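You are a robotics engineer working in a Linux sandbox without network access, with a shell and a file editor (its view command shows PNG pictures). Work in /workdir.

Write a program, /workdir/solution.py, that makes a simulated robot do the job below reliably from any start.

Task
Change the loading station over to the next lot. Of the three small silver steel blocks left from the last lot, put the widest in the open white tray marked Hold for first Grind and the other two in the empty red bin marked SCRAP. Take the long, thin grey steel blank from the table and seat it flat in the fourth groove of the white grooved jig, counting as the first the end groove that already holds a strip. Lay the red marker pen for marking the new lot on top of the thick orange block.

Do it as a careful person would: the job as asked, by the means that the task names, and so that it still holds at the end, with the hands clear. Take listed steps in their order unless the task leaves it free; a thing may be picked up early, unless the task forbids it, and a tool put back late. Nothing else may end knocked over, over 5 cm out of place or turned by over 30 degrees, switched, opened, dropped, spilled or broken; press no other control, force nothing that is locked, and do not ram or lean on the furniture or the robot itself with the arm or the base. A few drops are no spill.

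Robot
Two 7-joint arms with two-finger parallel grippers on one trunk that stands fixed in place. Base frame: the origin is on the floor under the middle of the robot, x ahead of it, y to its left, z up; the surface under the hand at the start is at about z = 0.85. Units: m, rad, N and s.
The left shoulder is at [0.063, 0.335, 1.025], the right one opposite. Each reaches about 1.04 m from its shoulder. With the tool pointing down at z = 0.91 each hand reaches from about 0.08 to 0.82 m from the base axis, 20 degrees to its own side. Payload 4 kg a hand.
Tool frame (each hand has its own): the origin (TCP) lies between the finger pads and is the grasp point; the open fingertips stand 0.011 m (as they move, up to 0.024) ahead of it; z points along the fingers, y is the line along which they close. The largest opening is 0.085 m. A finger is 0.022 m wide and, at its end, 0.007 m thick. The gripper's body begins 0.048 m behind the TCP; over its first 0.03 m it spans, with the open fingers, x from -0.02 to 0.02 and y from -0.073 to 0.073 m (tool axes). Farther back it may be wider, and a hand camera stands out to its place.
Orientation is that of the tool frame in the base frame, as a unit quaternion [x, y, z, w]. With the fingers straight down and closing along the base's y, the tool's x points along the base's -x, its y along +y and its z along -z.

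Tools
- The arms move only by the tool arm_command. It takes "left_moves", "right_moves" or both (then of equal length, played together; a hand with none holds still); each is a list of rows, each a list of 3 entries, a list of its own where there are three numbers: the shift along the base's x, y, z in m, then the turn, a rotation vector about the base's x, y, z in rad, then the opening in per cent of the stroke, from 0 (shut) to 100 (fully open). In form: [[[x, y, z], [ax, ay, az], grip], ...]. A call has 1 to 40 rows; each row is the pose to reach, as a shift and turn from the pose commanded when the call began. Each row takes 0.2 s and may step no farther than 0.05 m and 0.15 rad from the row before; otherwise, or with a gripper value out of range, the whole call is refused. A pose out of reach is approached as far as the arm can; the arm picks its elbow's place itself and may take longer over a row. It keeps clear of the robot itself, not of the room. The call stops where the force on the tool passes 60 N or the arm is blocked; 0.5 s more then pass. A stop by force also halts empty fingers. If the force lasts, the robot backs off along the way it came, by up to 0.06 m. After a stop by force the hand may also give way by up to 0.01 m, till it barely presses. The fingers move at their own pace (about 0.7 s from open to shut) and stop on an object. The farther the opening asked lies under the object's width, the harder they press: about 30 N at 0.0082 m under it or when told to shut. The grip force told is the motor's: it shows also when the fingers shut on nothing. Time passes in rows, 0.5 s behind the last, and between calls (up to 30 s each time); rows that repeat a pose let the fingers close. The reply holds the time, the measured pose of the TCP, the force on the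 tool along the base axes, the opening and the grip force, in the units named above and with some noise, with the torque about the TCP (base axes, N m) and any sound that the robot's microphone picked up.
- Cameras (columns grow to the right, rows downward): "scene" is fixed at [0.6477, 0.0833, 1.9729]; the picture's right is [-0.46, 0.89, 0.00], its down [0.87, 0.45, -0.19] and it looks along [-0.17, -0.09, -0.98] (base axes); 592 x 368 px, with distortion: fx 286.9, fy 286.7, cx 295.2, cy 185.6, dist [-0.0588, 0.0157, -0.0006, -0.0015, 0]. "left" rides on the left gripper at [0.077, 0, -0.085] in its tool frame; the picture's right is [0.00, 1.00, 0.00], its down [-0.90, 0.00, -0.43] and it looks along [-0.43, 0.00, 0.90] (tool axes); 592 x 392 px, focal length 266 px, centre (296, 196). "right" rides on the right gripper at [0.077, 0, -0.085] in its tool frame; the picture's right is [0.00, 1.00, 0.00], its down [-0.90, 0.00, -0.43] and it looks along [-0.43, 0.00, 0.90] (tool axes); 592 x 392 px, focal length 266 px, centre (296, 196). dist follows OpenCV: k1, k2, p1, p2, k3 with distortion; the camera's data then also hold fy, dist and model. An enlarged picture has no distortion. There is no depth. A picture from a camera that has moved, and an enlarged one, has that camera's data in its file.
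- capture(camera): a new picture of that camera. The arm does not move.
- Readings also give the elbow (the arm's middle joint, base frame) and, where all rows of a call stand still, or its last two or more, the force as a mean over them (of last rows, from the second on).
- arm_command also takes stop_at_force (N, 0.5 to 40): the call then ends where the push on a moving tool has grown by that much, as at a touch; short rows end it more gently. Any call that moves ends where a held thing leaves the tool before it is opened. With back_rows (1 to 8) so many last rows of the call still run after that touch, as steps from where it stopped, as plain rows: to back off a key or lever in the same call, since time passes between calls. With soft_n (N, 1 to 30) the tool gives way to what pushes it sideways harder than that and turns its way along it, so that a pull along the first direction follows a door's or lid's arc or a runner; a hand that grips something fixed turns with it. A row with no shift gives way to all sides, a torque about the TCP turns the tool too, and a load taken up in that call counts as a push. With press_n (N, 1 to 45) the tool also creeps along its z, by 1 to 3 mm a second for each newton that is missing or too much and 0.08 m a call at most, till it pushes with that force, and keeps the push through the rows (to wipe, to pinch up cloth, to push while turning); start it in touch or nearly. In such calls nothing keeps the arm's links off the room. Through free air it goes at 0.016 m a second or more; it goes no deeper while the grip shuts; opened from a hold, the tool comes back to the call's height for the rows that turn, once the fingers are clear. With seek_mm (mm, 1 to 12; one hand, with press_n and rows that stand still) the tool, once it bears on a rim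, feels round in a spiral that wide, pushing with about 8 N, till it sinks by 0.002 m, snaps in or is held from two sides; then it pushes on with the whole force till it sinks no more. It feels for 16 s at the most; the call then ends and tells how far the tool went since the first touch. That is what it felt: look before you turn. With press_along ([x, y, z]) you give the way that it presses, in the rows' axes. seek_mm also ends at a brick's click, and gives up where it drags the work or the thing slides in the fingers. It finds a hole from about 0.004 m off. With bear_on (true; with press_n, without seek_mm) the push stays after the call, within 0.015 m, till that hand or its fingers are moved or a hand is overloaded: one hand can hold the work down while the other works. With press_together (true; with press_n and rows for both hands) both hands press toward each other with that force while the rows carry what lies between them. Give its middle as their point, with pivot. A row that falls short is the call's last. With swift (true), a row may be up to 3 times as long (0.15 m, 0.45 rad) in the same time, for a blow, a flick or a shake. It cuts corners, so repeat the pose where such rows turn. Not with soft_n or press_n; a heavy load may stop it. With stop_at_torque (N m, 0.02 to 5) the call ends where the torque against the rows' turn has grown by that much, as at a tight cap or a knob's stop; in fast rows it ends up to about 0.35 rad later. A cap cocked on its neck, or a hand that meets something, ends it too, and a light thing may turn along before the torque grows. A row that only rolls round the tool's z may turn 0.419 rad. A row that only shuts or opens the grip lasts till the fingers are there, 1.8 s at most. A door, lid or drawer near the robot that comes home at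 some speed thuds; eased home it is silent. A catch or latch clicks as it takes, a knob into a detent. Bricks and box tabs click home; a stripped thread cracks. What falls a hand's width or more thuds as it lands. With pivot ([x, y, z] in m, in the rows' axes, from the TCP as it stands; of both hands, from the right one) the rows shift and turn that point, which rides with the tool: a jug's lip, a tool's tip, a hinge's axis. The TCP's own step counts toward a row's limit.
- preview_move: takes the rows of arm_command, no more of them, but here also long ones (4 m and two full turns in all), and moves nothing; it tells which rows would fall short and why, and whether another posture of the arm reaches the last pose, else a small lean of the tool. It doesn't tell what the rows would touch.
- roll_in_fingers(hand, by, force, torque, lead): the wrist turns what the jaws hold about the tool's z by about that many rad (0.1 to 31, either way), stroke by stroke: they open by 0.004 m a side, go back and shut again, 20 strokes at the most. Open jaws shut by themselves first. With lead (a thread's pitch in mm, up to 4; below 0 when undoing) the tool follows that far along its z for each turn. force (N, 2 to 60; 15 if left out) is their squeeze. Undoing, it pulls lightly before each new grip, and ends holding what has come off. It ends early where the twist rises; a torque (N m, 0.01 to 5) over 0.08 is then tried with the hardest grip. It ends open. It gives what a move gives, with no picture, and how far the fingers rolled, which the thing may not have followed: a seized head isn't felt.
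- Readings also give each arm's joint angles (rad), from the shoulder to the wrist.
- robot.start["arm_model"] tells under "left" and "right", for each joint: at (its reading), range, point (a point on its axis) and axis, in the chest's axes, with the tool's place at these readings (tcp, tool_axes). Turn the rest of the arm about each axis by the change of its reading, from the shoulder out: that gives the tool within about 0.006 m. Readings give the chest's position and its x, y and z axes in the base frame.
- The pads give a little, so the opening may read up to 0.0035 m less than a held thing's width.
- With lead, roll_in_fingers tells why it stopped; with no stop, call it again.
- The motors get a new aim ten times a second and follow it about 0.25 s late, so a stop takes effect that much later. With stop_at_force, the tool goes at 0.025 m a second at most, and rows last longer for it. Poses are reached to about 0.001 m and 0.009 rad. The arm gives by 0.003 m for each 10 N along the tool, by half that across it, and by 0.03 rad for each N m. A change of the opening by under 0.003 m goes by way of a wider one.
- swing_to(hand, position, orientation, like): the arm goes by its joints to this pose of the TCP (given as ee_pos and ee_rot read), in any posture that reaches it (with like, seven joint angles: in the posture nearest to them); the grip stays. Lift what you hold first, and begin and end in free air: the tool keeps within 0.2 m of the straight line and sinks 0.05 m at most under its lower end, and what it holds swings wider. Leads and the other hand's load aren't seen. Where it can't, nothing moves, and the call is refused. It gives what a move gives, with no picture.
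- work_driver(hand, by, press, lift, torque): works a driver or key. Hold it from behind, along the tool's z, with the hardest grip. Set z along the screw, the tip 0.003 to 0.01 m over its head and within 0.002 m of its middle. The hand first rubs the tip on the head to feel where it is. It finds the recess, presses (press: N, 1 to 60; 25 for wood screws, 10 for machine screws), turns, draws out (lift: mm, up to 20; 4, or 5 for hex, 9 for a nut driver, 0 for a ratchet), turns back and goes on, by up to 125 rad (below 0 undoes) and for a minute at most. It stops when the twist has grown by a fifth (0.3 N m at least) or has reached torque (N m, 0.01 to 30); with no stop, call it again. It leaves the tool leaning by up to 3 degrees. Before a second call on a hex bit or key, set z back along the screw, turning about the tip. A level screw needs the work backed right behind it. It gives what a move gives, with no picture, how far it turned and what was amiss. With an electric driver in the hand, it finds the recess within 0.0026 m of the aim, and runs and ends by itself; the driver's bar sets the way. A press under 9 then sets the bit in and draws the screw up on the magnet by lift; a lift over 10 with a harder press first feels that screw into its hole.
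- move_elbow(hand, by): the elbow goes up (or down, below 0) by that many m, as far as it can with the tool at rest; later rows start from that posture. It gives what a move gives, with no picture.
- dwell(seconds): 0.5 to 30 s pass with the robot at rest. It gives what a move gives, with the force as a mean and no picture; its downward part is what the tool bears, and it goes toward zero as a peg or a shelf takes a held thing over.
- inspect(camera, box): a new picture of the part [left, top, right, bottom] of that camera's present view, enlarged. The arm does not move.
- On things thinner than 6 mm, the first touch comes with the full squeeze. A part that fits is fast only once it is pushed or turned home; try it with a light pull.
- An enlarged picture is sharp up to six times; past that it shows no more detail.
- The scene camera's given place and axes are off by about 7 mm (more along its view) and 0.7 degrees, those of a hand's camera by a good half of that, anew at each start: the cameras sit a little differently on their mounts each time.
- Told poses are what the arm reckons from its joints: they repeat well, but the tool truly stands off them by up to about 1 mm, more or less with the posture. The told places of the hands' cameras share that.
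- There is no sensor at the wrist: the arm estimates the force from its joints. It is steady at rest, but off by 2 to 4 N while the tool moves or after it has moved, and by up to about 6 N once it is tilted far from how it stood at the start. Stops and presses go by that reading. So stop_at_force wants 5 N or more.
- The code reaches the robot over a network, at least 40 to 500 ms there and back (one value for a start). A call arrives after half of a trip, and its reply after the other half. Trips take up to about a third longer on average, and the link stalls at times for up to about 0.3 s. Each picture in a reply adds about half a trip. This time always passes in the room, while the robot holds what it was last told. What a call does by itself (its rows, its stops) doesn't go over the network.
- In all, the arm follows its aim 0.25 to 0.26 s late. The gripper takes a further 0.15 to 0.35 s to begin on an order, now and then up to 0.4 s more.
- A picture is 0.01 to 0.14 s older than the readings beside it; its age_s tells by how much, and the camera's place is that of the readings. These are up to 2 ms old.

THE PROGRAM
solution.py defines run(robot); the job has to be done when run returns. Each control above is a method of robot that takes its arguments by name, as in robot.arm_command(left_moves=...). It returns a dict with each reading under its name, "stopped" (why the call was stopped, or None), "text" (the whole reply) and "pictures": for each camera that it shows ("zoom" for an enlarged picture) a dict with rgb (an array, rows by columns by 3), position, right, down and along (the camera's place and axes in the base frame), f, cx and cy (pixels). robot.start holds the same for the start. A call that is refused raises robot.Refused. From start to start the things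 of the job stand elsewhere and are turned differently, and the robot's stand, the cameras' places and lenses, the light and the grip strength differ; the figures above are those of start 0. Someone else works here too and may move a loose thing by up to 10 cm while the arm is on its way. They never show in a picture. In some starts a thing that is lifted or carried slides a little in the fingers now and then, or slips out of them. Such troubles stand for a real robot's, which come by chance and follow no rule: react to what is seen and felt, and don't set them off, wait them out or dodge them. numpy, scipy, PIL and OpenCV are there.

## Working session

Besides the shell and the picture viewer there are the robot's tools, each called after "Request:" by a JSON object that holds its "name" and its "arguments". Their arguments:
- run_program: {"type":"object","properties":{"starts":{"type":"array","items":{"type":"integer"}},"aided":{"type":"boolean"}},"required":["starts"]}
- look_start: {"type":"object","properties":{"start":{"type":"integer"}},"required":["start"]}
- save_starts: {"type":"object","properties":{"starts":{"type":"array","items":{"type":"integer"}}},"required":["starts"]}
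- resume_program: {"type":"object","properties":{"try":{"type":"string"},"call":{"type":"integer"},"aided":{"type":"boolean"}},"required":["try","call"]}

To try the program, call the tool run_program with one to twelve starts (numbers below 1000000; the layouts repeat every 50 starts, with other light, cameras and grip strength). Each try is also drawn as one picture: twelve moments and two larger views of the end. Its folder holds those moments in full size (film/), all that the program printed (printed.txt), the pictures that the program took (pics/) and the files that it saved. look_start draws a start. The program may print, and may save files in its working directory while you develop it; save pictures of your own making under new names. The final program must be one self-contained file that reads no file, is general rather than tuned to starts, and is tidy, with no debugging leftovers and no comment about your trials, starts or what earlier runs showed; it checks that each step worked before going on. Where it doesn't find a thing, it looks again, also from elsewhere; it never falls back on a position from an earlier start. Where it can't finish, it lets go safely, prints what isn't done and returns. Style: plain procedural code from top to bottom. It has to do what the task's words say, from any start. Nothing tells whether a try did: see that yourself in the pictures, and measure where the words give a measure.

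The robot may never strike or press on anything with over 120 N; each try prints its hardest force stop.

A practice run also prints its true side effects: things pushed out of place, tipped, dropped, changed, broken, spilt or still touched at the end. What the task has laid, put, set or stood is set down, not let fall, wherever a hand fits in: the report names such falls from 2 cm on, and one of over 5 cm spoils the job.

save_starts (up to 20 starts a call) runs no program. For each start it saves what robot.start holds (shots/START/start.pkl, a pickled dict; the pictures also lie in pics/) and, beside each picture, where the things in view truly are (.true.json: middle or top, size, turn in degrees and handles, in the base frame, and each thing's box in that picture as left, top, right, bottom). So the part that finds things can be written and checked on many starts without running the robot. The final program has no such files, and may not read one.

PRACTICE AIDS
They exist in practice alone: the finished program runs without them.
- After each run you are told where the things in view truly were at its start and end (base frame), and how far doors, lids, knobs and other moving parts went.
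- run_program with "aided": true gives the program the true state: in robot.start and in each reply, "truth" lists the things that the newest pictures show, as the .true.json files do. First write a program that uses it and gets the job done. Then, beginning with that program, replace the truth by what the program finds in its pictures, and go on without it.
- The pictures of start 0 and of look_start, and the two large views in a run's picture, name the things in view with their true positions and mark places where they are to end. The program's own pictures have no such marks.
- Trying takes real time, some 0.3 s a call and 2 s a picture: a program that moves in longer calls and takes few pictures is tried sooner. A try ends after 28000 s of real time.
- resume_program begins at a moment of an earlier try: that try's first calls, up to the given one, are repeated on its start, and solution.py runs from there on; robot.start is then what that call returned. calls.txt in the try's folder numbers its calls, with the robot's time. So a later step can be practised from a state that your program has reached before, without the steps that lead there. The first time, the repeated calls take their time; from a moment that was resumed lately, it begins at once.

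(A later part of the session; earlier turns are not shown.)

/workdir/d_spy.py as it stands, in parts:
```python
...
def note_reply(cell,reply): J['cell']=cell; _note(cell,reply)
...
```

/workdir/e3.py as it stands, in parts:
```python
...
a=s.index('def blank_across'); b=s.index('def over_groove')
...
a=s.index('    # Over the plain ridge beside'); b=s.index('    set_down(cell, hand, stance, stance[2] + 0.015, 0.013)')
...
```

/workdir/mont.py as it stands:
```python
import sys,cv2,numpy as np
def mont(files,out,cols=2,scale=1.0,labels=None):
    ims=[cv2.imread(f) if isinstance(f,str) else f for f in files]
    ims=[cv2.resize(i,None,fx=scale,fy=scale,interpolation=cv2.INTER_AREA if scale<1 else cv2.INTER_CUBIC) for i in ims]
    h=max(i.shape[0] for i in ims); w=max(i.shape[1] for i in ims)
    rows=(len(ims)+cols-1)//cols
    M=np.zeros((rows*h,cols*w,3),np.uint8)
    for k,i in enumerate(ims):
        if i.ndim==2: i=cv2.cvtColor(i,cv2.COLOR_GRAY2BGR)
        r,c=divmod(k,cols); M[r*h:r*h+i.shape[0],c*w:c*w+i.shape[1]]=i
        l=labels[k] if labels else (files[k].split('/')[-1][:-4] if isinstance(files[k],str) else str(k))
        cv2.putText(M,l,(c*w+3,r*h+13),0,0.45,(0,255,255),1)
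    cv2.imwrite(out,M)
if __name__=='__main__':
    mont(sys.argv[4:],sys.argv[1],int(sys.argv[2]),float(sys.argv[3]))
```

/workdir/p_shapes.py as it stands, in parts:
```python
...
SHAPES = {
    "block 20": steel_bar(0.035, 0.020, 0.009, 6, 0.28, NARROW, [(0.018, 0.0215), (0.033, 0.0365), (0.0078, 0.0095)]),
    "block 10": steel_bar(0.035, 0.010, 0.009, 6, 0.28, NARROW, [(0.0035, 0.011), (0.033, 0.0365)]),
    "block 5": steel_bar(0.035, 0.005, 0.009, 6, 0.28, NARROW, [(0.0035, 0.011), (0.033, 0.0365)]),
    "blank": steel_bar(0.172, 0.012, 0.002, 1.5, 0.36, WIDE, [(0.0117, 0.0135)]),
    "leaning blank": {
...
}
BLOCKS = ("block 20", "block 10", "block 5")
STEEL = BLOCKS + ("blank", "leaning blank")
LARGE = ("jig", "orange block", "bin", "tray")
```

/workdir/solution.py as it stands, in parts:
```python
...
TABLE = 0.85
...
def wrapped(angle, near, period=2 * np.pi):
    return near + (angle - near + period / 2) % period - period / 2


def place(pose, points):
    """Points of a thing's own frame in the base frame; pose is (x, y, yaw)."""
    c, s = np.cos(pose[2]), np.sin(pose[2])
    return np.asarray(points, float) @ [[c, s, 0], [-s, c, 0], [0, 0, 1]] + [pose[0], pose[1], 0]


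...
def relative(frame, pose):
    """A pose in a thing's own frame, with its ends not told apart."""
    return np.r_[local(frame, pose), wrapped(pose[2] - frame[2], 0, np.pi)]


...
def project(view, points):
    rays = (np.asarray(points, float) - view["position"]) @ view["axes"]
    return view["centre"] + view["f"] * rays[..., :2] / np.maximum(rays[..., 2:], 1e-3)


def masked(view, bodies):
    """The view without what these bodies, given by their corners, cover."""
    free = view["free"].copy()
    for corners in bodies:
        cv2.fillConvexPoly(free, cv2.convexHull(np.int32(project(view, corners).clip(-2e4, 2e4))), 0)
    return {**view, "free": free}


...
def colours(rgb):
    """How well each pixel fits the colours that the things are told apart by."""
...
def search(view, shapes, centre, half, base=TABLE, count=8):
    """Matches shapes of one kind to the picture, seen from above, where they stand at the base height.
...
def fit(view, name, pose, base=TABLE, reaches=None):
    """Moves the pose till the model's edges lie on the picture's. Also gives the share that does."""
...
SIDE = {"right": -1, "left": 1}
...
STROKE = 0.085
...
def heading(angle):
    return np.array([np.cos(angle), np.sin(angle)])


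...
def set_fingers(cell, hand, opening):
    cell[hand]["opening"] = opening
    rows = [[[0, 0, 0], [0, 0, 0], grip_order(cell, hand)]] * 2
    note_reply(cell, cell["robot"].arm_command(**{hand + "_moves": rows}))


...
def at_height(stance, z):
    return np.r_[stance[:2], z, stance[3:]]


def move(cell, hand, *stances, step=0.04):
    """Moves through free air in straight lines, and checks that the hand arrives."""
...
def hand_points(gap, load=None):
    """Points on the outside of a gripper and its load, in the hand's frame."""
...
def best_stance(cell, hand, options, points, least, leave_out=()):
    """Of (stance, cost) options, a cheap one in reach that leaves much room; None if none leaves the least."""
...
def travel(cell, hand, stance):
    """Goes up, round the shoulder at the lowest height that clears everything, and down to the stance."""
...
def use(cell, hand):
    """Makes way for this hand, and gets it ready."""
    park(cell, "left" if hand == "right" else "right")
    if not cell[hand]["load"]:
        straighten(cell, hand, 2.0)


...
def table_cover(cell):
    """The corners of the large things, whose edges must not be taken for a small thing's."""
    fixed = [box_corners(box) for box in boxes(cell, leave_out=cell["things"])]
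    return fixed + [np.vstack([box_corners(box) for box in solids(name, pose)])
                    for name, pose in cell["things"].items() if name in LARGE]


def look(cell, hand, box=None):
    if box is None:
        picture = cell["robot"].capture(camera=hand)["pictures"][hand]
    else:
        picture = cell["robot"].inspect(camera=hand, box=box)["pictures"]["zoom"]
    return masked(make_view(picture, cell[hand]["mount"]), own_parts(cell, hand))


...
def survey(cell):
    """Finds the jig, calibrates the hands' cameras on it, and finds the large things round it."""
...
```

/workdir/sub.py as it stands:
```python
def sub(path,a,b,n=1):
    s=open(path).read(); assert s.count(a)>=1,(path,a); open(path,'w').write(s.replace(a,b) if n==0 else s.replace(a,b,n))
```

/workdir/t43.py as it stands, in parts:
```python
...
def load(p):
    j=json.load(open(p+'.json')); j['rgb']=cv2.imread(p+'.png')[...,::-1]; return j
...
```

```bash
cd /workdir && cat p_arm.py; cat d_drop.py d_tell.py; ls d_*.py; cat build.sh
```

```text
# ---------------------------------------------------------------- the arms
# A stance is (x, y, z, yaw, tilt toward x, tilt toward y) of the point between the fingertips.
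# At yaw 0 the fingers close along y and the camera is on the robot's side.

SIDE = {"right": -1, "left": 1}
TIP = 0.024             # from the TCP to the ends of the fingers
WRIST = 0.334           # from the wrist to the ends of the fingers
REACH = 0.723           # from the shoulder to the wrist
STROKE = 0.085
OVER_LOW_THINGS = TABLE + 0.065
OVER_THINGS = TABLE + 0.145
FLIP = Rotation.from_euler("y", np.pi)


def heading(angle):
    return np.array([np.cos(angle), np.sin(angle)])


def hand_turn(stances):
    """The turn of the hand's frame: x away from the camera, z up the fingers."""
    stances = np.asarray(stances)
    return (Rotation.from_rotvec(stances[..., [5, 4, 4]] * [1, -1, 0])
            * Rotation.from_rotvec(stances[..., 3:4] * [0, 0, 1]))


def shoulder(hand):
    return np.array([0.063, SIDE[hand] * 0.335, 1.025])


def outward(hand, point):
    return unit(point[:2] - shoulder(hand)[:2])


def wrist_of(hand, stance):
    """The wrist's place from the shoulder, and the yaw at which the last joint is in the middle of its range."""
    wrist = stance[:3] + hand_turn(stance).apply([0, 0, WRIST]) - shoulder(hand)
    return wrist, np.arctan2(wrist[1], wrist[0]) + SIDE[hand] * np.pi


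def note_reply(cell, reply):
    """Keeps the latest readings, with each hand's stance and the gap between its fingers."""
    cell["reply"] = reply
    for hand in SIDE:
        turn = Rotation.from_quat(reply[hand + "_ee_rot"])
        down = turn.apply([0, 0, 1])
        tilt = down[:2] / np.sinc(np.arccos(-down[2].clip(-1)) / np.pi)
        stance = np.r_[reply[hand + "_ee_pos"] + TIP * down, 0, tilt]
        stance[3] = wrapped((hand_turn(stance).inv() * turn * FLIP).as_rotvec()[2],
                            wrist_of(hand, stance)[1] - SIDE[hand] * reply[hand + "_joint angles"][6])
        cell[hand].update(stance=stance, gap=reply[hand + "_finger_gap"])


def grip_order(cell, hand):
    return float(np.clip(100 * cell[hand]["opening"] / STROKE, 0, 100))


def play(cell, hand, stances, **options):
    """One call of the arm, with a row for each stance. Tells why it stopped, if it did."""
    start = cell["reply"][hand + "_ee_pos"]
    back = Rotation.from_quat(cell["reply"][hand + "_ee_rot"]).inv()
    rows = [[(stance[:3] + hand_turn(stance).apply([0, 0, TIP]) - start).tolist(),
             (hand_turn(stance) * FLIP * back).as_rotvec().tolist(), grip_order(cell, hand)] for stance in stances]
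    note_reply(cell, cell["robot"].arm_command(**{hand + "_moves": rows}, **options))
    check_hold(cell, hand)
    return cell["reply"]["stopped"]


def check_hold(cell, hand):
    load = cell[hand]["load"]
    if load and cell[hand]["gap"] < load["least gap"]:
        cell[hand]["load"] = None
        cell["last seen"] = cell[hand]["stance"][:2]
        raise RuntimeError("it slipped out of the fingers")


def set_fingers(cell, hand, opening):
    cell[hand]["opening"] = opening
    rows = [[[0, 0, 0], [0, 0, 0], grip_order(cell, hand)]] * 2
    note_reply(cell, cell["robot"].arm_command(**{hand + "_moves": rows}))


def path_through(corners, step):
    """Stances along straight lines from just after the first corner to the last."""
    path = []
    for start, change in zip(corners, np.diff(corners, axis=0)):
        count = int(max(np.linalg.norm(change[:3]) / step, np.linalg.norm(change[3:]) / 0.125) + 0.98)
        path += [start + change * (k + 1) / count for k in range(count)]
    return path or corners[-1:]


def at_height(stance, z):
    return np.r_[stance[:2], z, stance[3:]]


def move(cell, hand, *stances, step=0.04):
    """Moves through free air in straight lines, and checks that the hand arrives."""
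    path = path_through([cell[hand]["stance"], *stances], step)
    for first in range(0, len(path), 40):
        stopped = play(cell, hand, path[first:first + 40])
        miss = abs(cell[hand]["stance"] - path[:first + 40][-1])
        if stopped or miss[:3].max() > 0.006 or miss[3:].max() > 0.05:
            if not stopped:
                cell[hand]["short of"].append(stances[-1])
            raise RuntimeError(f"the {hand} hand did not get through: {stopped or 'out of reach'}")


def lower(cell, hand, stance, step):
    """Feels its way down to the stance. Tells whether it touched something on the way."""
    path = path_through([cell[hand]["stance"], stance], step)
    return any(play(cell, hand, path[first:first + 40], stop_at_force=6) for first in range(0, len(path), 40))


# ---------------------------------------------------------------- room for the hands

# What is fixed round the jig's first place, in its frame: x from and to, y from and to, height.
FURNITURE = [(0.16, 0.8, -0.33, -0.195, 0.19), (0.21, 0.8, 0.11, 0.285, 0.19), (0.21, 0.8, 0.59, 0.76, 0.19),
             (0.28, 0.8, -0.09, 0.0, 0.15), (0.08, 0.26, -0.9, -0.285, 0.09), (-0.21, 0.08, -0.7, -0.25, 0.015)]


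def box_of(pose, x, y, half_length, half_width, height):
    return np.r_[place(pose, [x, y, 0])[:2], pose[2]], half_length, half_width, TABLE + height


def solids(name, pose):
    """A thing as boxes: (pose, half length, half width, top)."""
    length, width, height = SHAPES[name]["size"]
    if name == "jig":
        return [box_of(pose, 0, -0.0195, 0.099, 0.1525, height)]
    if name in ("bin", "tray"):
        return [wall for side in (-1, 1) for wall in (
            box_of(pose, 0, side * (width / 2 - 0.003), length / 2, 0.003, height),
            box_of(pose, side * (length / 2 - 0.003), 0, 0.003, width / 2, height))]
    return [box_of(pose, 0, 0, length / 2, width / 2, height)]


def boxes(cell, leave_out=()):
    """All that is known to stand on the table."""
    fixed = [box_of(cell["station"], (x0 + x1) / 2, (y0 + y1) / 2, (x1 - x0) / 2, (y1 - y0) / 2, height)
             for x0, x1, y0, y1, height in FURNITURE]
    return fixed + [box for name, pose in cell["things"].items() if name not in leave_out
                    for box in solids(name, pose)]


def hand_points(gap, load=None):
    """Points on the outside of a gripper and its load, in the hand's frame."""
    finger, knuckle = gap / 2 + 0.0075, 0.062 + 0.13 * gap
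    slices = [(-0.011, 0.011, finger, 0), (-0.011, 0.011, finger, 0.034), (-0.02, 0.02, knuckle, 0.085),
              *np.linspace((-0.02, 0.02, finger + 0.018, 0.044), (-0.02, 0.02, knuckle, 0.08), 7),
              (-0.095, -0.066, 0.016, 0.108), (-0.038, 0.038, 0.04, 0.125), (-0.07, 0.04, 0.046, 0.168)]
    points = []
    for x0, x1, y, z in slices:
        for along in np.linspace(0, 1, int(max(x1 - x0, 2 * y) / 0.008) + 2):
            points += [(x0 + along * (x1 - x0), side, z) for side in (-y, y)]
            points += [(end, y * (2 * along - 1), z) for end in (x0, x1)]
    return np.vstack([points, load_points(load)]) if load else np.array(points)


def load_points(load, grow=0.0, height=0.0):
    """Points along the sides of a load, in the hand's frame."""
    along = np.linspace(-0.5, 0.5, 15) * (load["extent"] + 2 * grow) + load["pose"][0]
    return Rotation.from_euler("y", load["lean"]).apply(
        [(x, side * (load["span"] / 2 + grow), height - load["hang"]) for x in along for side in (-1, 1)])


def clearance(stances, points, obstacles):
    """For each stance, the least distance from the gripper's points to the boxes."""
    stances = np.array(stances)
    points = points @ hand_turn(stances).as_matrix().transpose(0, 2, 1) + stances[:, None, :3]
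    least = np.full(len(stances), 1.0)
    for pose, length, width, top in obstacles:
        outside = np.dstack([abs(local(pose, points)) - [length, width], points[..., 2] - top])
        distance = np.linalg.norm(np.maximum(outside, 0), axis=2) + np.minimum(outside.max(2), 0)
        least = np.minimum(least, distance.min(1))
    return least


def within_reach(hand, stance):
    """The stance with its yaw in the wrist's range, or None if the arm cannot take it and rise from it."""
    wrist, middle = wrist_of(hand, stance)
    lifted = wrist + [0, 0, max(OVER_THINGS - stance[2], 0)]
    yaw = wrapped(stance[3], middle)
    if np.linalg.norm(wrist) > 0.26 and np.linalg.norm(lifted) < REACH - 0.003 and abs(yaw - middle) < np.radians(166):
        return np.r_[stance[:3], yaw, stance[4:]]
    return None


def best_stance(cell, hand, options, points, least, leave_out=()):
    """Of (stance, cost) options, a cheap one in reach that leaves much room; None if none leaves the least."""
    options = [(within_reach(hand, stance), cost) for stance, cost in options]
    options = [(stance, cost) for stance, cost in options if stance is not None]
    if not options:
        return None
    stances, costs = np.array([stance for stance, _ in options]), np.array([cost for _, cost in options], float)
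    room = clearance(stances, points, boxes(cell, leave_out))
    costs += 0.0005 * abs(stances[:, 3] - cell[hand]["stance"][3]) - np.minimum(room, 0.02) + (room < least)
    for failed in cell[hand]["short of"]:
        costs += 0.1 * (abs(stances - failed) < [0.05, 0.05, 0.2, 0.2, 0.1, 0.1]).all(1)
    return stances[costs.argmin()] if room[costs.argmin()] >= least else None


def raised(hand, stance, z):
    """The stance taken up to the height, and drawn in toward the shoulder as far as the arm then needs."""
    stance = at_height(stance, max(stance[2], z))
    wrist, _ = wrist_of(hand, stance)
    excess = np.linalg.norm(wrist[:2]) - np.sqrt(REACH ** 2 - wrist[2] ** 2)
    return stance - np.r_[max(excess, 0) * unit(wrist[:2]), 0, 0, 0, 0]


def travel(cell, hand, stance):
    """Goes up, round the shoulder at the lowest height that clears everything, and down to the stance."""
    start, obstacles, centre = cell[hand]["stance"], boxes(cell), shoulder(hand)[:2]
    points = hand_points(max(cell[hand]["gap"], cell[hand]["opening"]), cell[hand]["load"])
    radius, middle, routes = np.linalg.norm([start[:2], stance[:2]] - centre, axis=1).mean(), (start + stance) / 2, []
    for z in np.arange(OVER_LOW_THINGS, TABLE + 0.25, 0.01):
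        for distance in (radius, min(radius, 0.45)) if z > OVER_THINGS else (radius,):
            middle[:2] = centre + distance * outward(hand, middle)
            corners = [raised(hand, corner, height) for corner, height in (
                (start, min(z, OVER_THINGS)), (start, z), (middle, z), (stance, z), (stance, min(z, OVER_THINGS)))]
            room = clearance(corners + path_through(corners, 0.015), points, obstacles).min()
            routes.append((round(min(room, 0.018), 3), corners))
        if max(room for room, _ in routes) >= 0.018:
            break
    move(cell, hand, *max(routes, key=lambda route: route[0])[1], stance)


def straighten(cell, hand, most):
    """Where the elbow has wandered farther round than the most, swings the arm back upright, high in free air."""
    side, away = SIDE[hand], outward(hand, cell[hand]["stance"])
    for bearing in (float(np.clip(side * np.arctan2(away[1], away[0]), -0.4, 0.8)), 0.8, 0.0):
        if abs(cell["reply"][hand + "_joint angles"][2]) <= most:
            return
        point = shoulder(hand)[:2] + 0.38 * heading(side * bearing)
        travel(cell, hand, np.r_[point, TABLE + 0.25, side * (bearing + np.pi), 0, 0])
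        try:
            note_reply(cell, cell["robot"].swing_to(hand=hand, position=cell["reply"][hand + "_ee_pos"],
                                                    orientation=cell["reply"][hand + "_ee_rot"],
                                                    like=[-bearing, 0.2, 0, 1.4, 0, 1.55, 0]))
        except cell["robot"].Refused:
            continue
        check_hold(cell, hand)


def park(cell, hand):
    """Takes the hand out to its own side."""
    side = SIDE[hand]
    straighten(cell, hand, 1.2)
    stance = np.array([0.38, side * 0.65, 1.06, side * np.clip(side * cell[hand]["stance"][3], 1.5, 5), 0, 0])
    if abs(cell[hand]["stance"] - stance)[:3].max() > 0.02:
        travel(cell, hand, stance)


def use(cell, hand):
    """Makes way for this hand, and gets it ready."""
    park(cell, "left" if hand == "right" else "right")
    if not cell[hand]["load"]:
        straighten(cell, hand, 2.0)

# practice only: opens the fingers somewhere on the way, to exercise the recovery
DROPS={'block 20':2,'block 10':2,'block 5':2,'blank':3,'marker':2}
RNG=[None]; LAST=False
_ac=Spy.arm_command
def arm_command(s,**k):
    h='left' if 'left_moves' in k else 'right'; rows=k[h+'_moves']; cell=J['cell']; load=cell[h]['load']
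    if RNG[0] is None: RNG[0]=np.random.default_rng(int(abs(s.start['left_ee_pos'][0])*1e4+s.start['pictures']['left']['rgb'].sum()))
    callers=[sys._getframe(i).f_code.co_name for i in (3,4,5)]
    if load and callers==['move','travel','bring'] and DROPS.get(load['name'],0)>0:
        DROPS[load['name']]-=1
        n=len(rows) if LAST else int(RNG[0].integers(max(len(rows)//5,1),len(rows)+1)); g=rows[0][2]
        cut=[r if i<n-1 else [r[0],r[1],min(100*(cell[h]['gap']+0.012)/STROKE,100)] for i,r in enumerate((rows+rows[-1:]*3)[:n+2])][:40]
        r=s.tell(s.r.arm_command(**{h+'_moves':cut}),h,f"INJECT DROP {load['name']} row {n}/{len(rows)}")
        return s.tell(s.r.arm_command(**{h+'_moves':[[[0,0,0],[0,0,0],g]]*2}),h,'reclose')
    return s.tell(s.r.arm_command(**k),h,f"{'/'.join(callers)} {len(rows)}r g{rows[-1][2]:.0f}")
Spy.arm_command=arm_command
_ds=do_step
def do_step(cell,names,*a):
    r=_ds(cell,names,*a); say('   STEP',names,'TROUBLE '+r if r else 'done'); return r
_take=take
def take(cell,hands,name,pose,surface):
    t=TRUE.get(name.replace('leaning ',''))
    say('   TAKE',name,surface,pose.round(3),'true',None if t is None else t.round(3)); return _take(cell,hands,name,pose,surface)

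_ds=do_step
def do_step(cell,names,*a):
    r=_ds(cell,names,*a); say('   STEP',names,'TROUBLE '+r if r else 'done'); return r
_take=take
def take(cell,hands,name,pose,surface):
    t=TRUE.get(name.replace('leaning ',''))
    say('   TAKE',name,surface,pose.round(3),'true',None if t is None else t.round(3)); return _take(cell,hands,name,pose,surface)
d_drop.py
d_force.py
d_glare.py
d_jig.py
d_mis.py
d_shim.py
d_spy.py
d_tell.py
cat p_shapes.py p_vision.py p_fit.py p_arm.py p_find.py p_job.py > solution.py
case "$1" in dev) cat d_spy.py >> solution.py;; shim) cat d_spy.py d_shim.py >> solution.py;; esac
python -m py_compile solution.py
```

```bash
cd /workdir && python -c "
from mont import mont
r='runs/069_start'
mont([r+'7001/pics/110_right.png',r+'7034/pics/117_right.png',r+'7048/pics/120_right.png',r+'7001/film/11_472s.png',r+'7034/film/11_329s.png',r+'7048/pics/170_right.png'],'pics/a.png',3,0.85)"
```

```text
(no output)
```

View /workdir/pics/a.png

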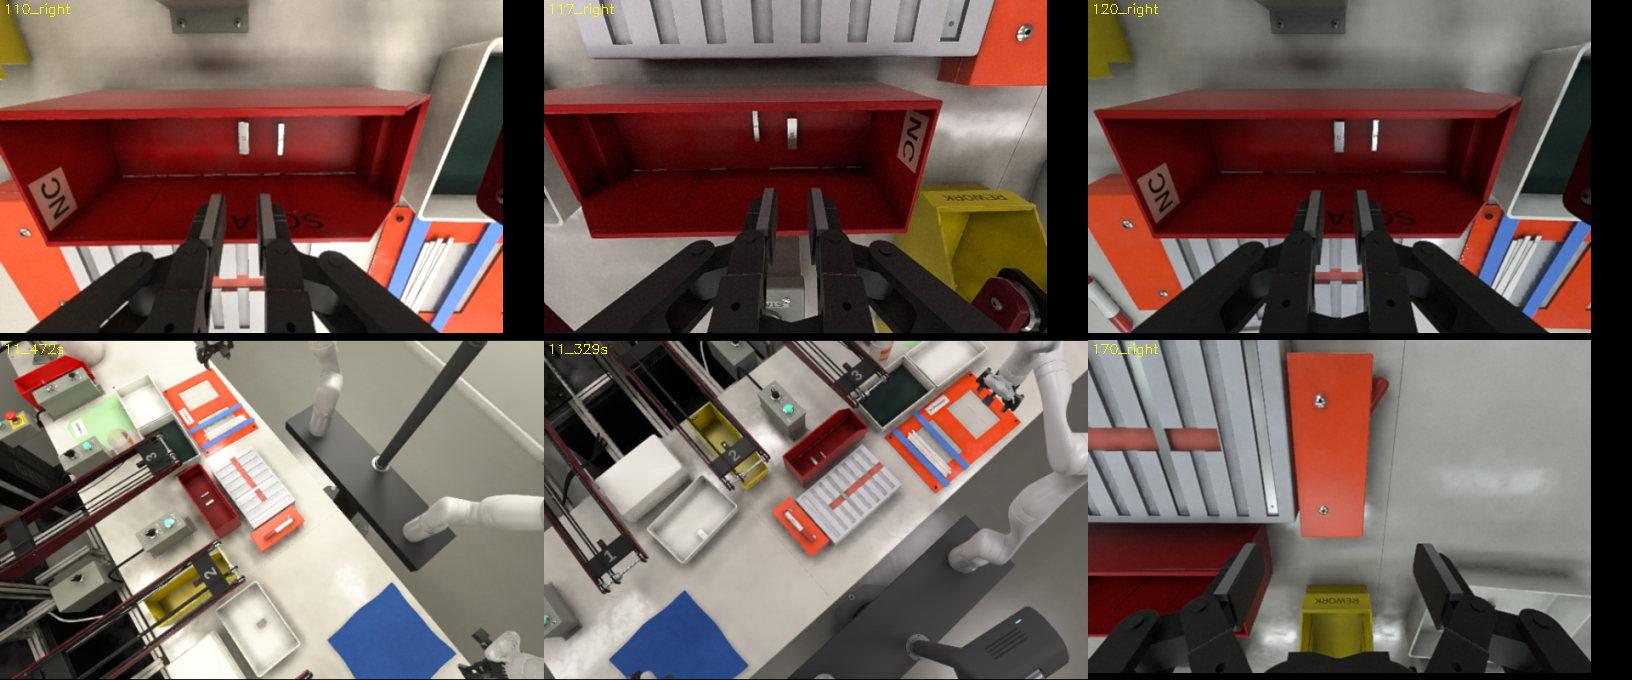

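```bash
cd /workdir && cp solution.py old/v14/solution_plain.py && cat d_spy.py && cat > d_side.py <<'EOF'

# practice only: side views of the orange block
def run(robot):
    cell = {"robot": robot, "things": {}, "put": [], "seeing": list(SIDE), "view yaw": 0.0}
    for hand in SIDE:
        cell[hand] = {"opening": STROKE, "load": None, "mount": np.zeros(6), "short of": []}
    note_reply(cell, robot.start)
    set_fingers(cell,'right',STROKE)
    move(cell,'right',at_height(cell['right']['stance'],1.1))
    survey(cell)
    pose=cell['things']['orange block']; print(pose, cell['things']['jig'])
    import pickle
    views=[]
    for bearing,dist,z,tilt in ((np.pi/2,0.03,0.09,0.0),(np.pi/2,0.03,0.07,0.4),(np.pi/2,0.02,0.07,0.8),(np.pi/2+0.7,0.03,0.07,0.6),(np.pi,0.09,0.07,0.6)):
        b=wrapped(pose[2],0,np.pi)+bearing
        st=np.r_[pose[:2]+dist*heading(b),TABLE+z,b+np.pi,-tilt*heading(b)]
        for hand in ('left','right'):
            s=best_stance(cell,hand,[(st,0)],hand_points(STROKE),0.005)
            if s is not None:
                use(cell,hand); travel(cell,hand,s); views.append(look(cell,hand)); print(hand,bearing,tilt); break
    pickle.dump((views,{k:v for k,v in cell.items() if k not in('robot','reply')}),open('side.pkl','wb'))
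EOF
./build.sh && cat d_side.py >> solution.py
```

```text
import pickle, sys, time
NAME={'steel blank':'blank','marker pen':'marker','stop block':'orange block','scrap bin':'bin','parts tray':'tray','fourth jig groove':'jig'}
LOG=[]; OUT=open('say.txt','w'); J={}; TRUE={}
def say(*a): print(*a,file=OUT,flush=True)
def truths(truth):
    T={}
    for t in truth or []:
        if t['name']=='fourth jig groove': J['jig']=np.array(t['top'][:2])
    for t in truth or []:
        n=NAME.get(t['name'])
        if t['name']=='gauge block': n='block %d'%({49:5,54:10,64:20}.get(int(round(sum(t['size'])*1000)),0))
        if n=='tray' and 'jig' in J and np.linalg.norm(np.array(t['centre'][:2])-J['jig']-[0.27,0.42])>0.16: continue
        if n: T[n]=np.r_[t.get('centre',t.get('top'))[:2],np.radians(t['yaw']+(90 if n in('bin','jig','orange block') else 0)),t.get('foot_top_z',[0,0]),t.get('tilt',0)]
    return T
def err(n,p):
    if n not in TRUE: return ''
    d=local(TRUE[n],p)*1000
    return f'err {d[0]:.1f},{d[1]:.1f}mm {np.degrees(wrapped(p[2]-TRUE[n][2],0,np.pi)):.1f}deg'
class Spy:
    def __init__(s,r): s.r=r; s.start=r.start; s.Refused=r.Refused; s.n=0
    def tell(s,r,h,what):
        s.n+=1
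        extra=[l[:70] for l in r['text'].split('\n') if not l.startswith(('left','right','chest','clock','truth'))]
        say(f"#{s.n} {r['clock']} {h[0]} {what}",r[h+'_ee_pos'],'F',r[h+'_contact_force'],'gap',r[h+'_finger_gap'],r[h+'_gripper_force'],'j',np.round(r[h+'_joint angles'],1).tolist(),extra or '')
        return r
    def arm_command(s,**k):
        h='left' if 'left_moves' in k else 'right'
        return s.tell(s.r.arm_command(**k),h,f"{sys._getframe(3).f_code.co_name}/{sys._getframe(4).f_code.co_name}/{sys._getframe(5).f_code.co_name} {len(k[h+'_moves'])}r g{k[h+'_moves'][-1][2]:.0f}")
    def swing_to(s,**k): return s.tell(s.r.swing_to(**k),k['hand'],'SWING')
    def dwell(s,**k): s.n+=1; return s.r.dwell(**k)
    def shot(s,r,cam,key):
        s.n+=1; f=sys._getframe(3); f=f.f_back if f.f_code.co_name=="look" else f; f=f.f_back if f.f_code.co_name=="jig_views" else f; cell=J['cell']
        name=f.f_code.co_name+':'+str(f.f_locals.get('names',f.f_locals.get('target','')))
        T=truths(r.get('truth'))
        for n,p in T.items():
            if n in TRUE and np.linalg.norm(p[:2]-TRUE[n][:2])>0.004 and p[3]<0.8505 and TRUE[n][3]<0.8505: say('   MOVED',n,TRUE[n][:3].round(3),p[:3].round(3))
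        TRUE.update(T)
        LOG.append(dict(name=name,cam=cam,pic=r['pictures'][key],true={n:p.copy() for n,p in TRUE.items()},shown=list(T),things={n:p.copy() for n,p in cell['things'].items()},station=cell.get('station'),
            hand={k:(v.copy() if hasattr(v,'copy') else v) for k,v in cell[cam].items()} if cam in cell else None))
        say(f'#{s.n} PIC {len(LOG)-1} {cam} {name}')
        return r
    def capture(s,**k): return s.shot(s.r.capture(**k),k['camera'],k['camera'])
    def inspect(s,**k): return s.shot(s.r.inspect(**k),k['camera'],'zoom')
_run,_note,_seen,_back,_refit,_cal=run,note_reply,seen_near,back_off,refit_jig,calibrate_hand
def note_reply(cell,reply): J['cell']=cell; _note(cell,reply)
def seen_near(cell,view,names,centre,half,surface):
    t=time.process_time(); m=_seen(cell,view,names,centre,half,surface)
    say(f'   seen {names} on {surface} {time.process_time()-t:.1f}s:',' | '.join(f'{s:.2f} {n} {p.round(3).tolist()} {err(n,p)}' for s,n,p in m[:3]))
    return m
def back_off(cell): say('   TROUBLE',repr(sys.exc_info()[1])); _back(cell)
def refit_jig(cell,view,*a): 
    r=_refit(cell,view,*a); say('   jig',err('jig',cell['things']['jig'])); return r
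def calibrate_hand(cell,hand):
    r=_cal(cell,hand); say('   CAL',hand,r,(cell[hand]['mount']*1000).round(1),err('jig',cell['things']['jig'])); return r
def telling(f):
    def g(*a,**k):
        r=f(*a,**k); say('   RESULT' if r or f.__name__=='put_aside' else '   TROUBLE RESULT',f.__name__,r); return r
    return g
STEPS=[(*s[:-1],telling(s[-1])) for s in STEPS]
put_aside=telling(put_aside); still_there=telling(still_there)
_mb=blank_along
def blank_along(sights,load):
    r=_mb(sights,load); stance=sights[-1][1]
    say('   HELD',(r*[1000,1000,57.3]).round(2),'plan',(load['pose']*1000).round(1),'true',(relative(stance[[0,1,3]],TRUE['blank'])*[1000,1000,57.3]).round(2) if 'blank' in TRUE else '')
    return r
_play=play
def play(cell,hand,stances,**o):
    try: return _play(cell,hand,stances,**o)
    finally:
        d=cell[hand]['stance']-stances[-1]
        if 0: say('      miss',(np.r_[local([0,0,stances[-1][3]],d),d[2:]]*1000).round(1))
def run(robot):
    TRUE.update(truths(robot.start.get('truth')))
    LOG.extend(dict(name='start',cam=c,pic=p,true=dict(TRUE),shown=list(TRUE),things={},hand=None) for c,p in robot.start['pictures'].items())
    try: _run(Spy(robot))
    finally: pickle.dump(LOG,open('log.pkl','wb'))
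```

Request:
{"name": "resume_program", "arguments": {"try": "069_start7048", "call": 135, "aided": true}}

```text
start 7048: the program ran to its end; ended at 454 s after 41 calls; force stops 0; side effects: none; picture: runs/070_start7048/film.png
truly, at the start (base frame, m): gauge block middle [0.244, -0.194, 0.854], turned 1.0 degrees; scrap bin middle [0.61, -0.311, 0.907], turned 0.0 degrees; gauge block middle [0.251, -0.362, 0.854], turned -121.0 degrees; gauge block middle [0.486, 0.129, 0.854], turned -11.0 degrees; parts tray middle [0.734, 0.21, 0.876], turned 84.0 degrees; steel blank middle [0.218, -0.078, 0.851], turned 97.0 degrees; fourth jig groove top [0.436, -0.236, 0.9], turned -90.0 degrees; marker pen middle [0.305, 0.089, 0.859], turned -172.0 degrees; stop block middle [0.459, -0.059, 0.875], turned -90.0 degrees; ground strip middle [0.436, -0.13, 0.902], turned 0.0 degrees; loading jig middle [0.436, -0.256, 0.878], turned -90.0 degrees
truly, at the end (base frame, m): scrap bin middle [0.61, -0.311, 0.907], turned 0.0 degrees; gauge block middle [0.611, -0.312, 0.858], turned 180.0 degrees; gauge block middle [0.734, 0.21, 0.858], turned -96.0 degrees; parts tray middle [0.734, 0.21, 0.876], turned 84.0 degrees; steel blank middle [0.437, -0.235, 0.902], turned 179.0 degrees; fourth jig groove top [0.436, -0.236, 0.9], turned -90.0 degrees; marker pen middle [0.434, -0.037, 0.858], turned 148.0 degrees; stop block middle [0.459, -0.059, 0.875], turned -90.0 degrees; ground strip middle [0.436, -0.13, 0.902], turned 0.0 degrees; loading jig middle [0.436, -0.256, 0.878], turned -90.0 degrees; plastic guide middle [0.37, -0.645, 0.86], turned -92.0 degrees; plastic spacer middle [0.366, -0.592, 0.86], turned -91.0 degrees; plastic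 spacer middle [0.356, -0.584, 0.862], turned -95.0 degrees; plastic spacer middle [0.357, -0.584, 0.86], turned -91.0 degrees; plastic spacer middle [0.365, -0.577, 0.86], turned -91.0 degrees; plastic spacer middle [0.368, -0.569, 0.862], turned -95.0 degrees
truly, parts that move: line two start button slides from 0 (shut) to 4 (open) mm: -0 at the start, -0 to -0 on the way, -0 at the end; line two direction switch turns from -45 (shut) to 45 (open) degrees: 0 at the start, 0 to 0 on the way, 0 at the end
[ 0.45995716 -0.05914976  0.00589104] [ 0.43690426 -0.23567078  0.00062326]
left 1.5707963267948966 0.0
left 1.5707963267948966 0.4
left 1.5707963267948966 0.8
right 2.2707963267948967 0.6
left 3.141592653589793 0.6
```

```bash
cd /workdir && python -c "
import pickle,numpy as np
from mont import mont
v,c=pickle.load(open('runs/070_start7048/side.pkl','rb'))
mont([np.uint8(x['rgb'][...,::-1]) for x in v],'pics/a.png',3,1.0)"
```

```text
(no output)
```

View /workdir/pics/a.png

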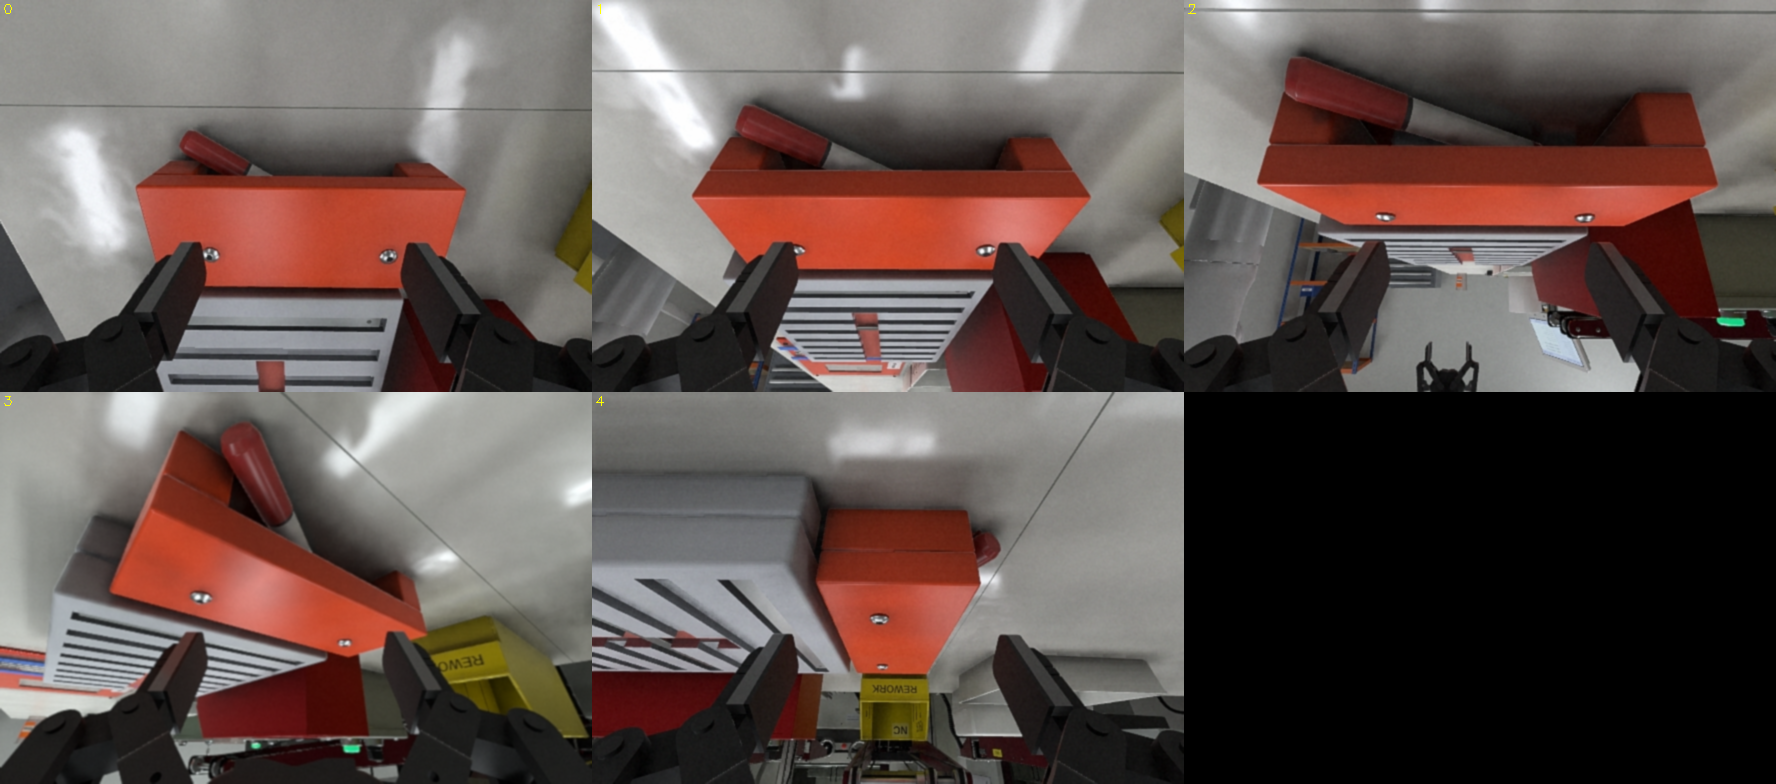

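```bash
cd /workdir && cat sub.py && python - <<'EOF'
from sub import sub
sub('p_shapes.py','''BLOCKS = ("block 20", "block 10", "block 5")
''','''# Of a marker that has rolled between the orange block's feet, only one end shows.
SHAPES["marker cap"] = {**SHAPES["marker"], "parts": [
    ("red", 0.044, 0, 0.012, 0.006), ("red", 0.059, 0, 0.01, 0.006), ("end", 0.0675, 0, 0, 0.008),
    ("plain", 0.078, 0, 0.004, 0.004), ("side", 0.048, 0.009, 0.028, 0), ("side", 0.048, -0.009, 0.028, 0)]}
SHAPES["marker tail"] = {**SHAPES["marker"], "parts": [
    ("red", -0.064, 0, 0.002, 0.008), ("plain", -0.046, 0, 0.016, 0.006), ("end", -0.0675, 0, 0, 0.008),
    ("plain", -0.078, 0, 0.004, 0.004), ("side", -0.048, 0.009, 0.028, 0), ("side", -0.048, -0.009, 0.028, 0)]}
BLOCKS = ("block 20", "block 10", "block 5")
''')
EOF
./build.sh && cat > t_under.py <<'EOF'
import pickle,numpy as np,cv2,time
from solution import *
from mont import mont
v,cell=pickle.load(open('runs/070_start7048/side.pkl','rb'))
true=np.array([0.434,-0.037,np.radians(148)]); block=cell['things']['orange block']
ims=[]
for view in v[:4]:
    slab=place(block,[(x,y,TABLE+z) for x in(-0.099,0.099) for y in (-0.0395,0.0395) for z in (0.032,0.05)])
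    mv=masked(view,[slab]+table_cover({**cell,'things':{k:p for k,p in cell['things'].items() if k!='orange block'}}))
    t=time.time()
    for s,n,p in search(mv,['marker cap','marker tail'],block,(0.16,0.16))[:4]:
        f,share=fit(mv,n,p)
        print(round(s,2),n,relative(true,p).round(3),round(share,2),relative(true,f).round(3))
    print('--',time.time()-t)
    im=np.uint8(view['rgb'][...,::-1]*(0.6+0.4*mv['free'][...,None])).copy()
    for x in (-0.099,-0.074,0.074,0.099):
        a,b=project(view,place(block,[(x,0.0395,TABLE),(x,0.0395,TABLE+0.032)])); cv2.line(im,np.int32(a),np.int32(b),(0,255,0),1)
    c=colours(view['rgb']); ims+=[im,np.uint8(np.dstack([c['plain'],c['orange'],c['red']])*255)]
mont(ims,'pics/a.png',4,0.7)
EOF
python t_under.py
```

```text
def sub(path,a,b,n=1):
    s=open(path).read(); assert s.count(a)>=1,(path,a); open(path,'w').write(s.replace(a,b) if n==0 else s.replace(a,b,n))
0.94 marker cap [ 0.001  0.003 -0.017] 0.64 [ 0.001 -0.     0.026]
0.9 marker cap [0.087 0.    0.087] 0.42 [0.085 0.003 0.056]
0.75 marker cap [ 0.011 -0.027  0.506] 0.68 [ 0.009 -0.026  0.508]
0.7 marker cap [0.073 0.052 1.292] 0.43 [0.072 0.052 1.268]
-- 0.7781040668487549
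0.96 marker cap [-0.002  0.005 -0.017] 0.56 [ 0.001  0.004 -0.003]
0.93 marker cap [0.086 0.008 0.087] 0.44 [0.084 0.009 0.095]
0.71 marker cap [ 0.082 -0.022 -0.332] 0.39 [ 0.08  -0.019 -0.338]
0.71 marker cap [ 0.015  0.052 -1.326] 0.34 [ 0.021  0.056 -1.484]
-- 0.8416955471038818
0.78 marker cap [ 0.001  0.021 -0.175] 0.61 [ 0.005  0.026 -0.274]
0.78 marker cap [0.084 0.022 0.192] 0.41 [0.081 0.021 0.208]
0.72 marker cap [ 0.005 -0.015  0.297] 0.69 [ 0.004 -0.015  0.32 ]
0.71 marker cap [ 0.083 -0.011 -0.227] 0.61 [ 0.084 -0.01  -0.108]
-- 0.9065279960632324
0.87 marker cap [-0.002  0.004 -0.017] 0.59 [-0.004  0.005 -0.029]
0.86 marker cap [0.077 0.015 0.244] 0.54 [0.077 0.011 0.205]
0.82 marker cap [ 0.009 -0.024  0.401] 0.66 [ 0.008 -0.024  0.419]
0.71 marker tail [0.101 0.047 0.977] 0.32 [0.096 0.049 1.054]
-- 0.892998218536377
```

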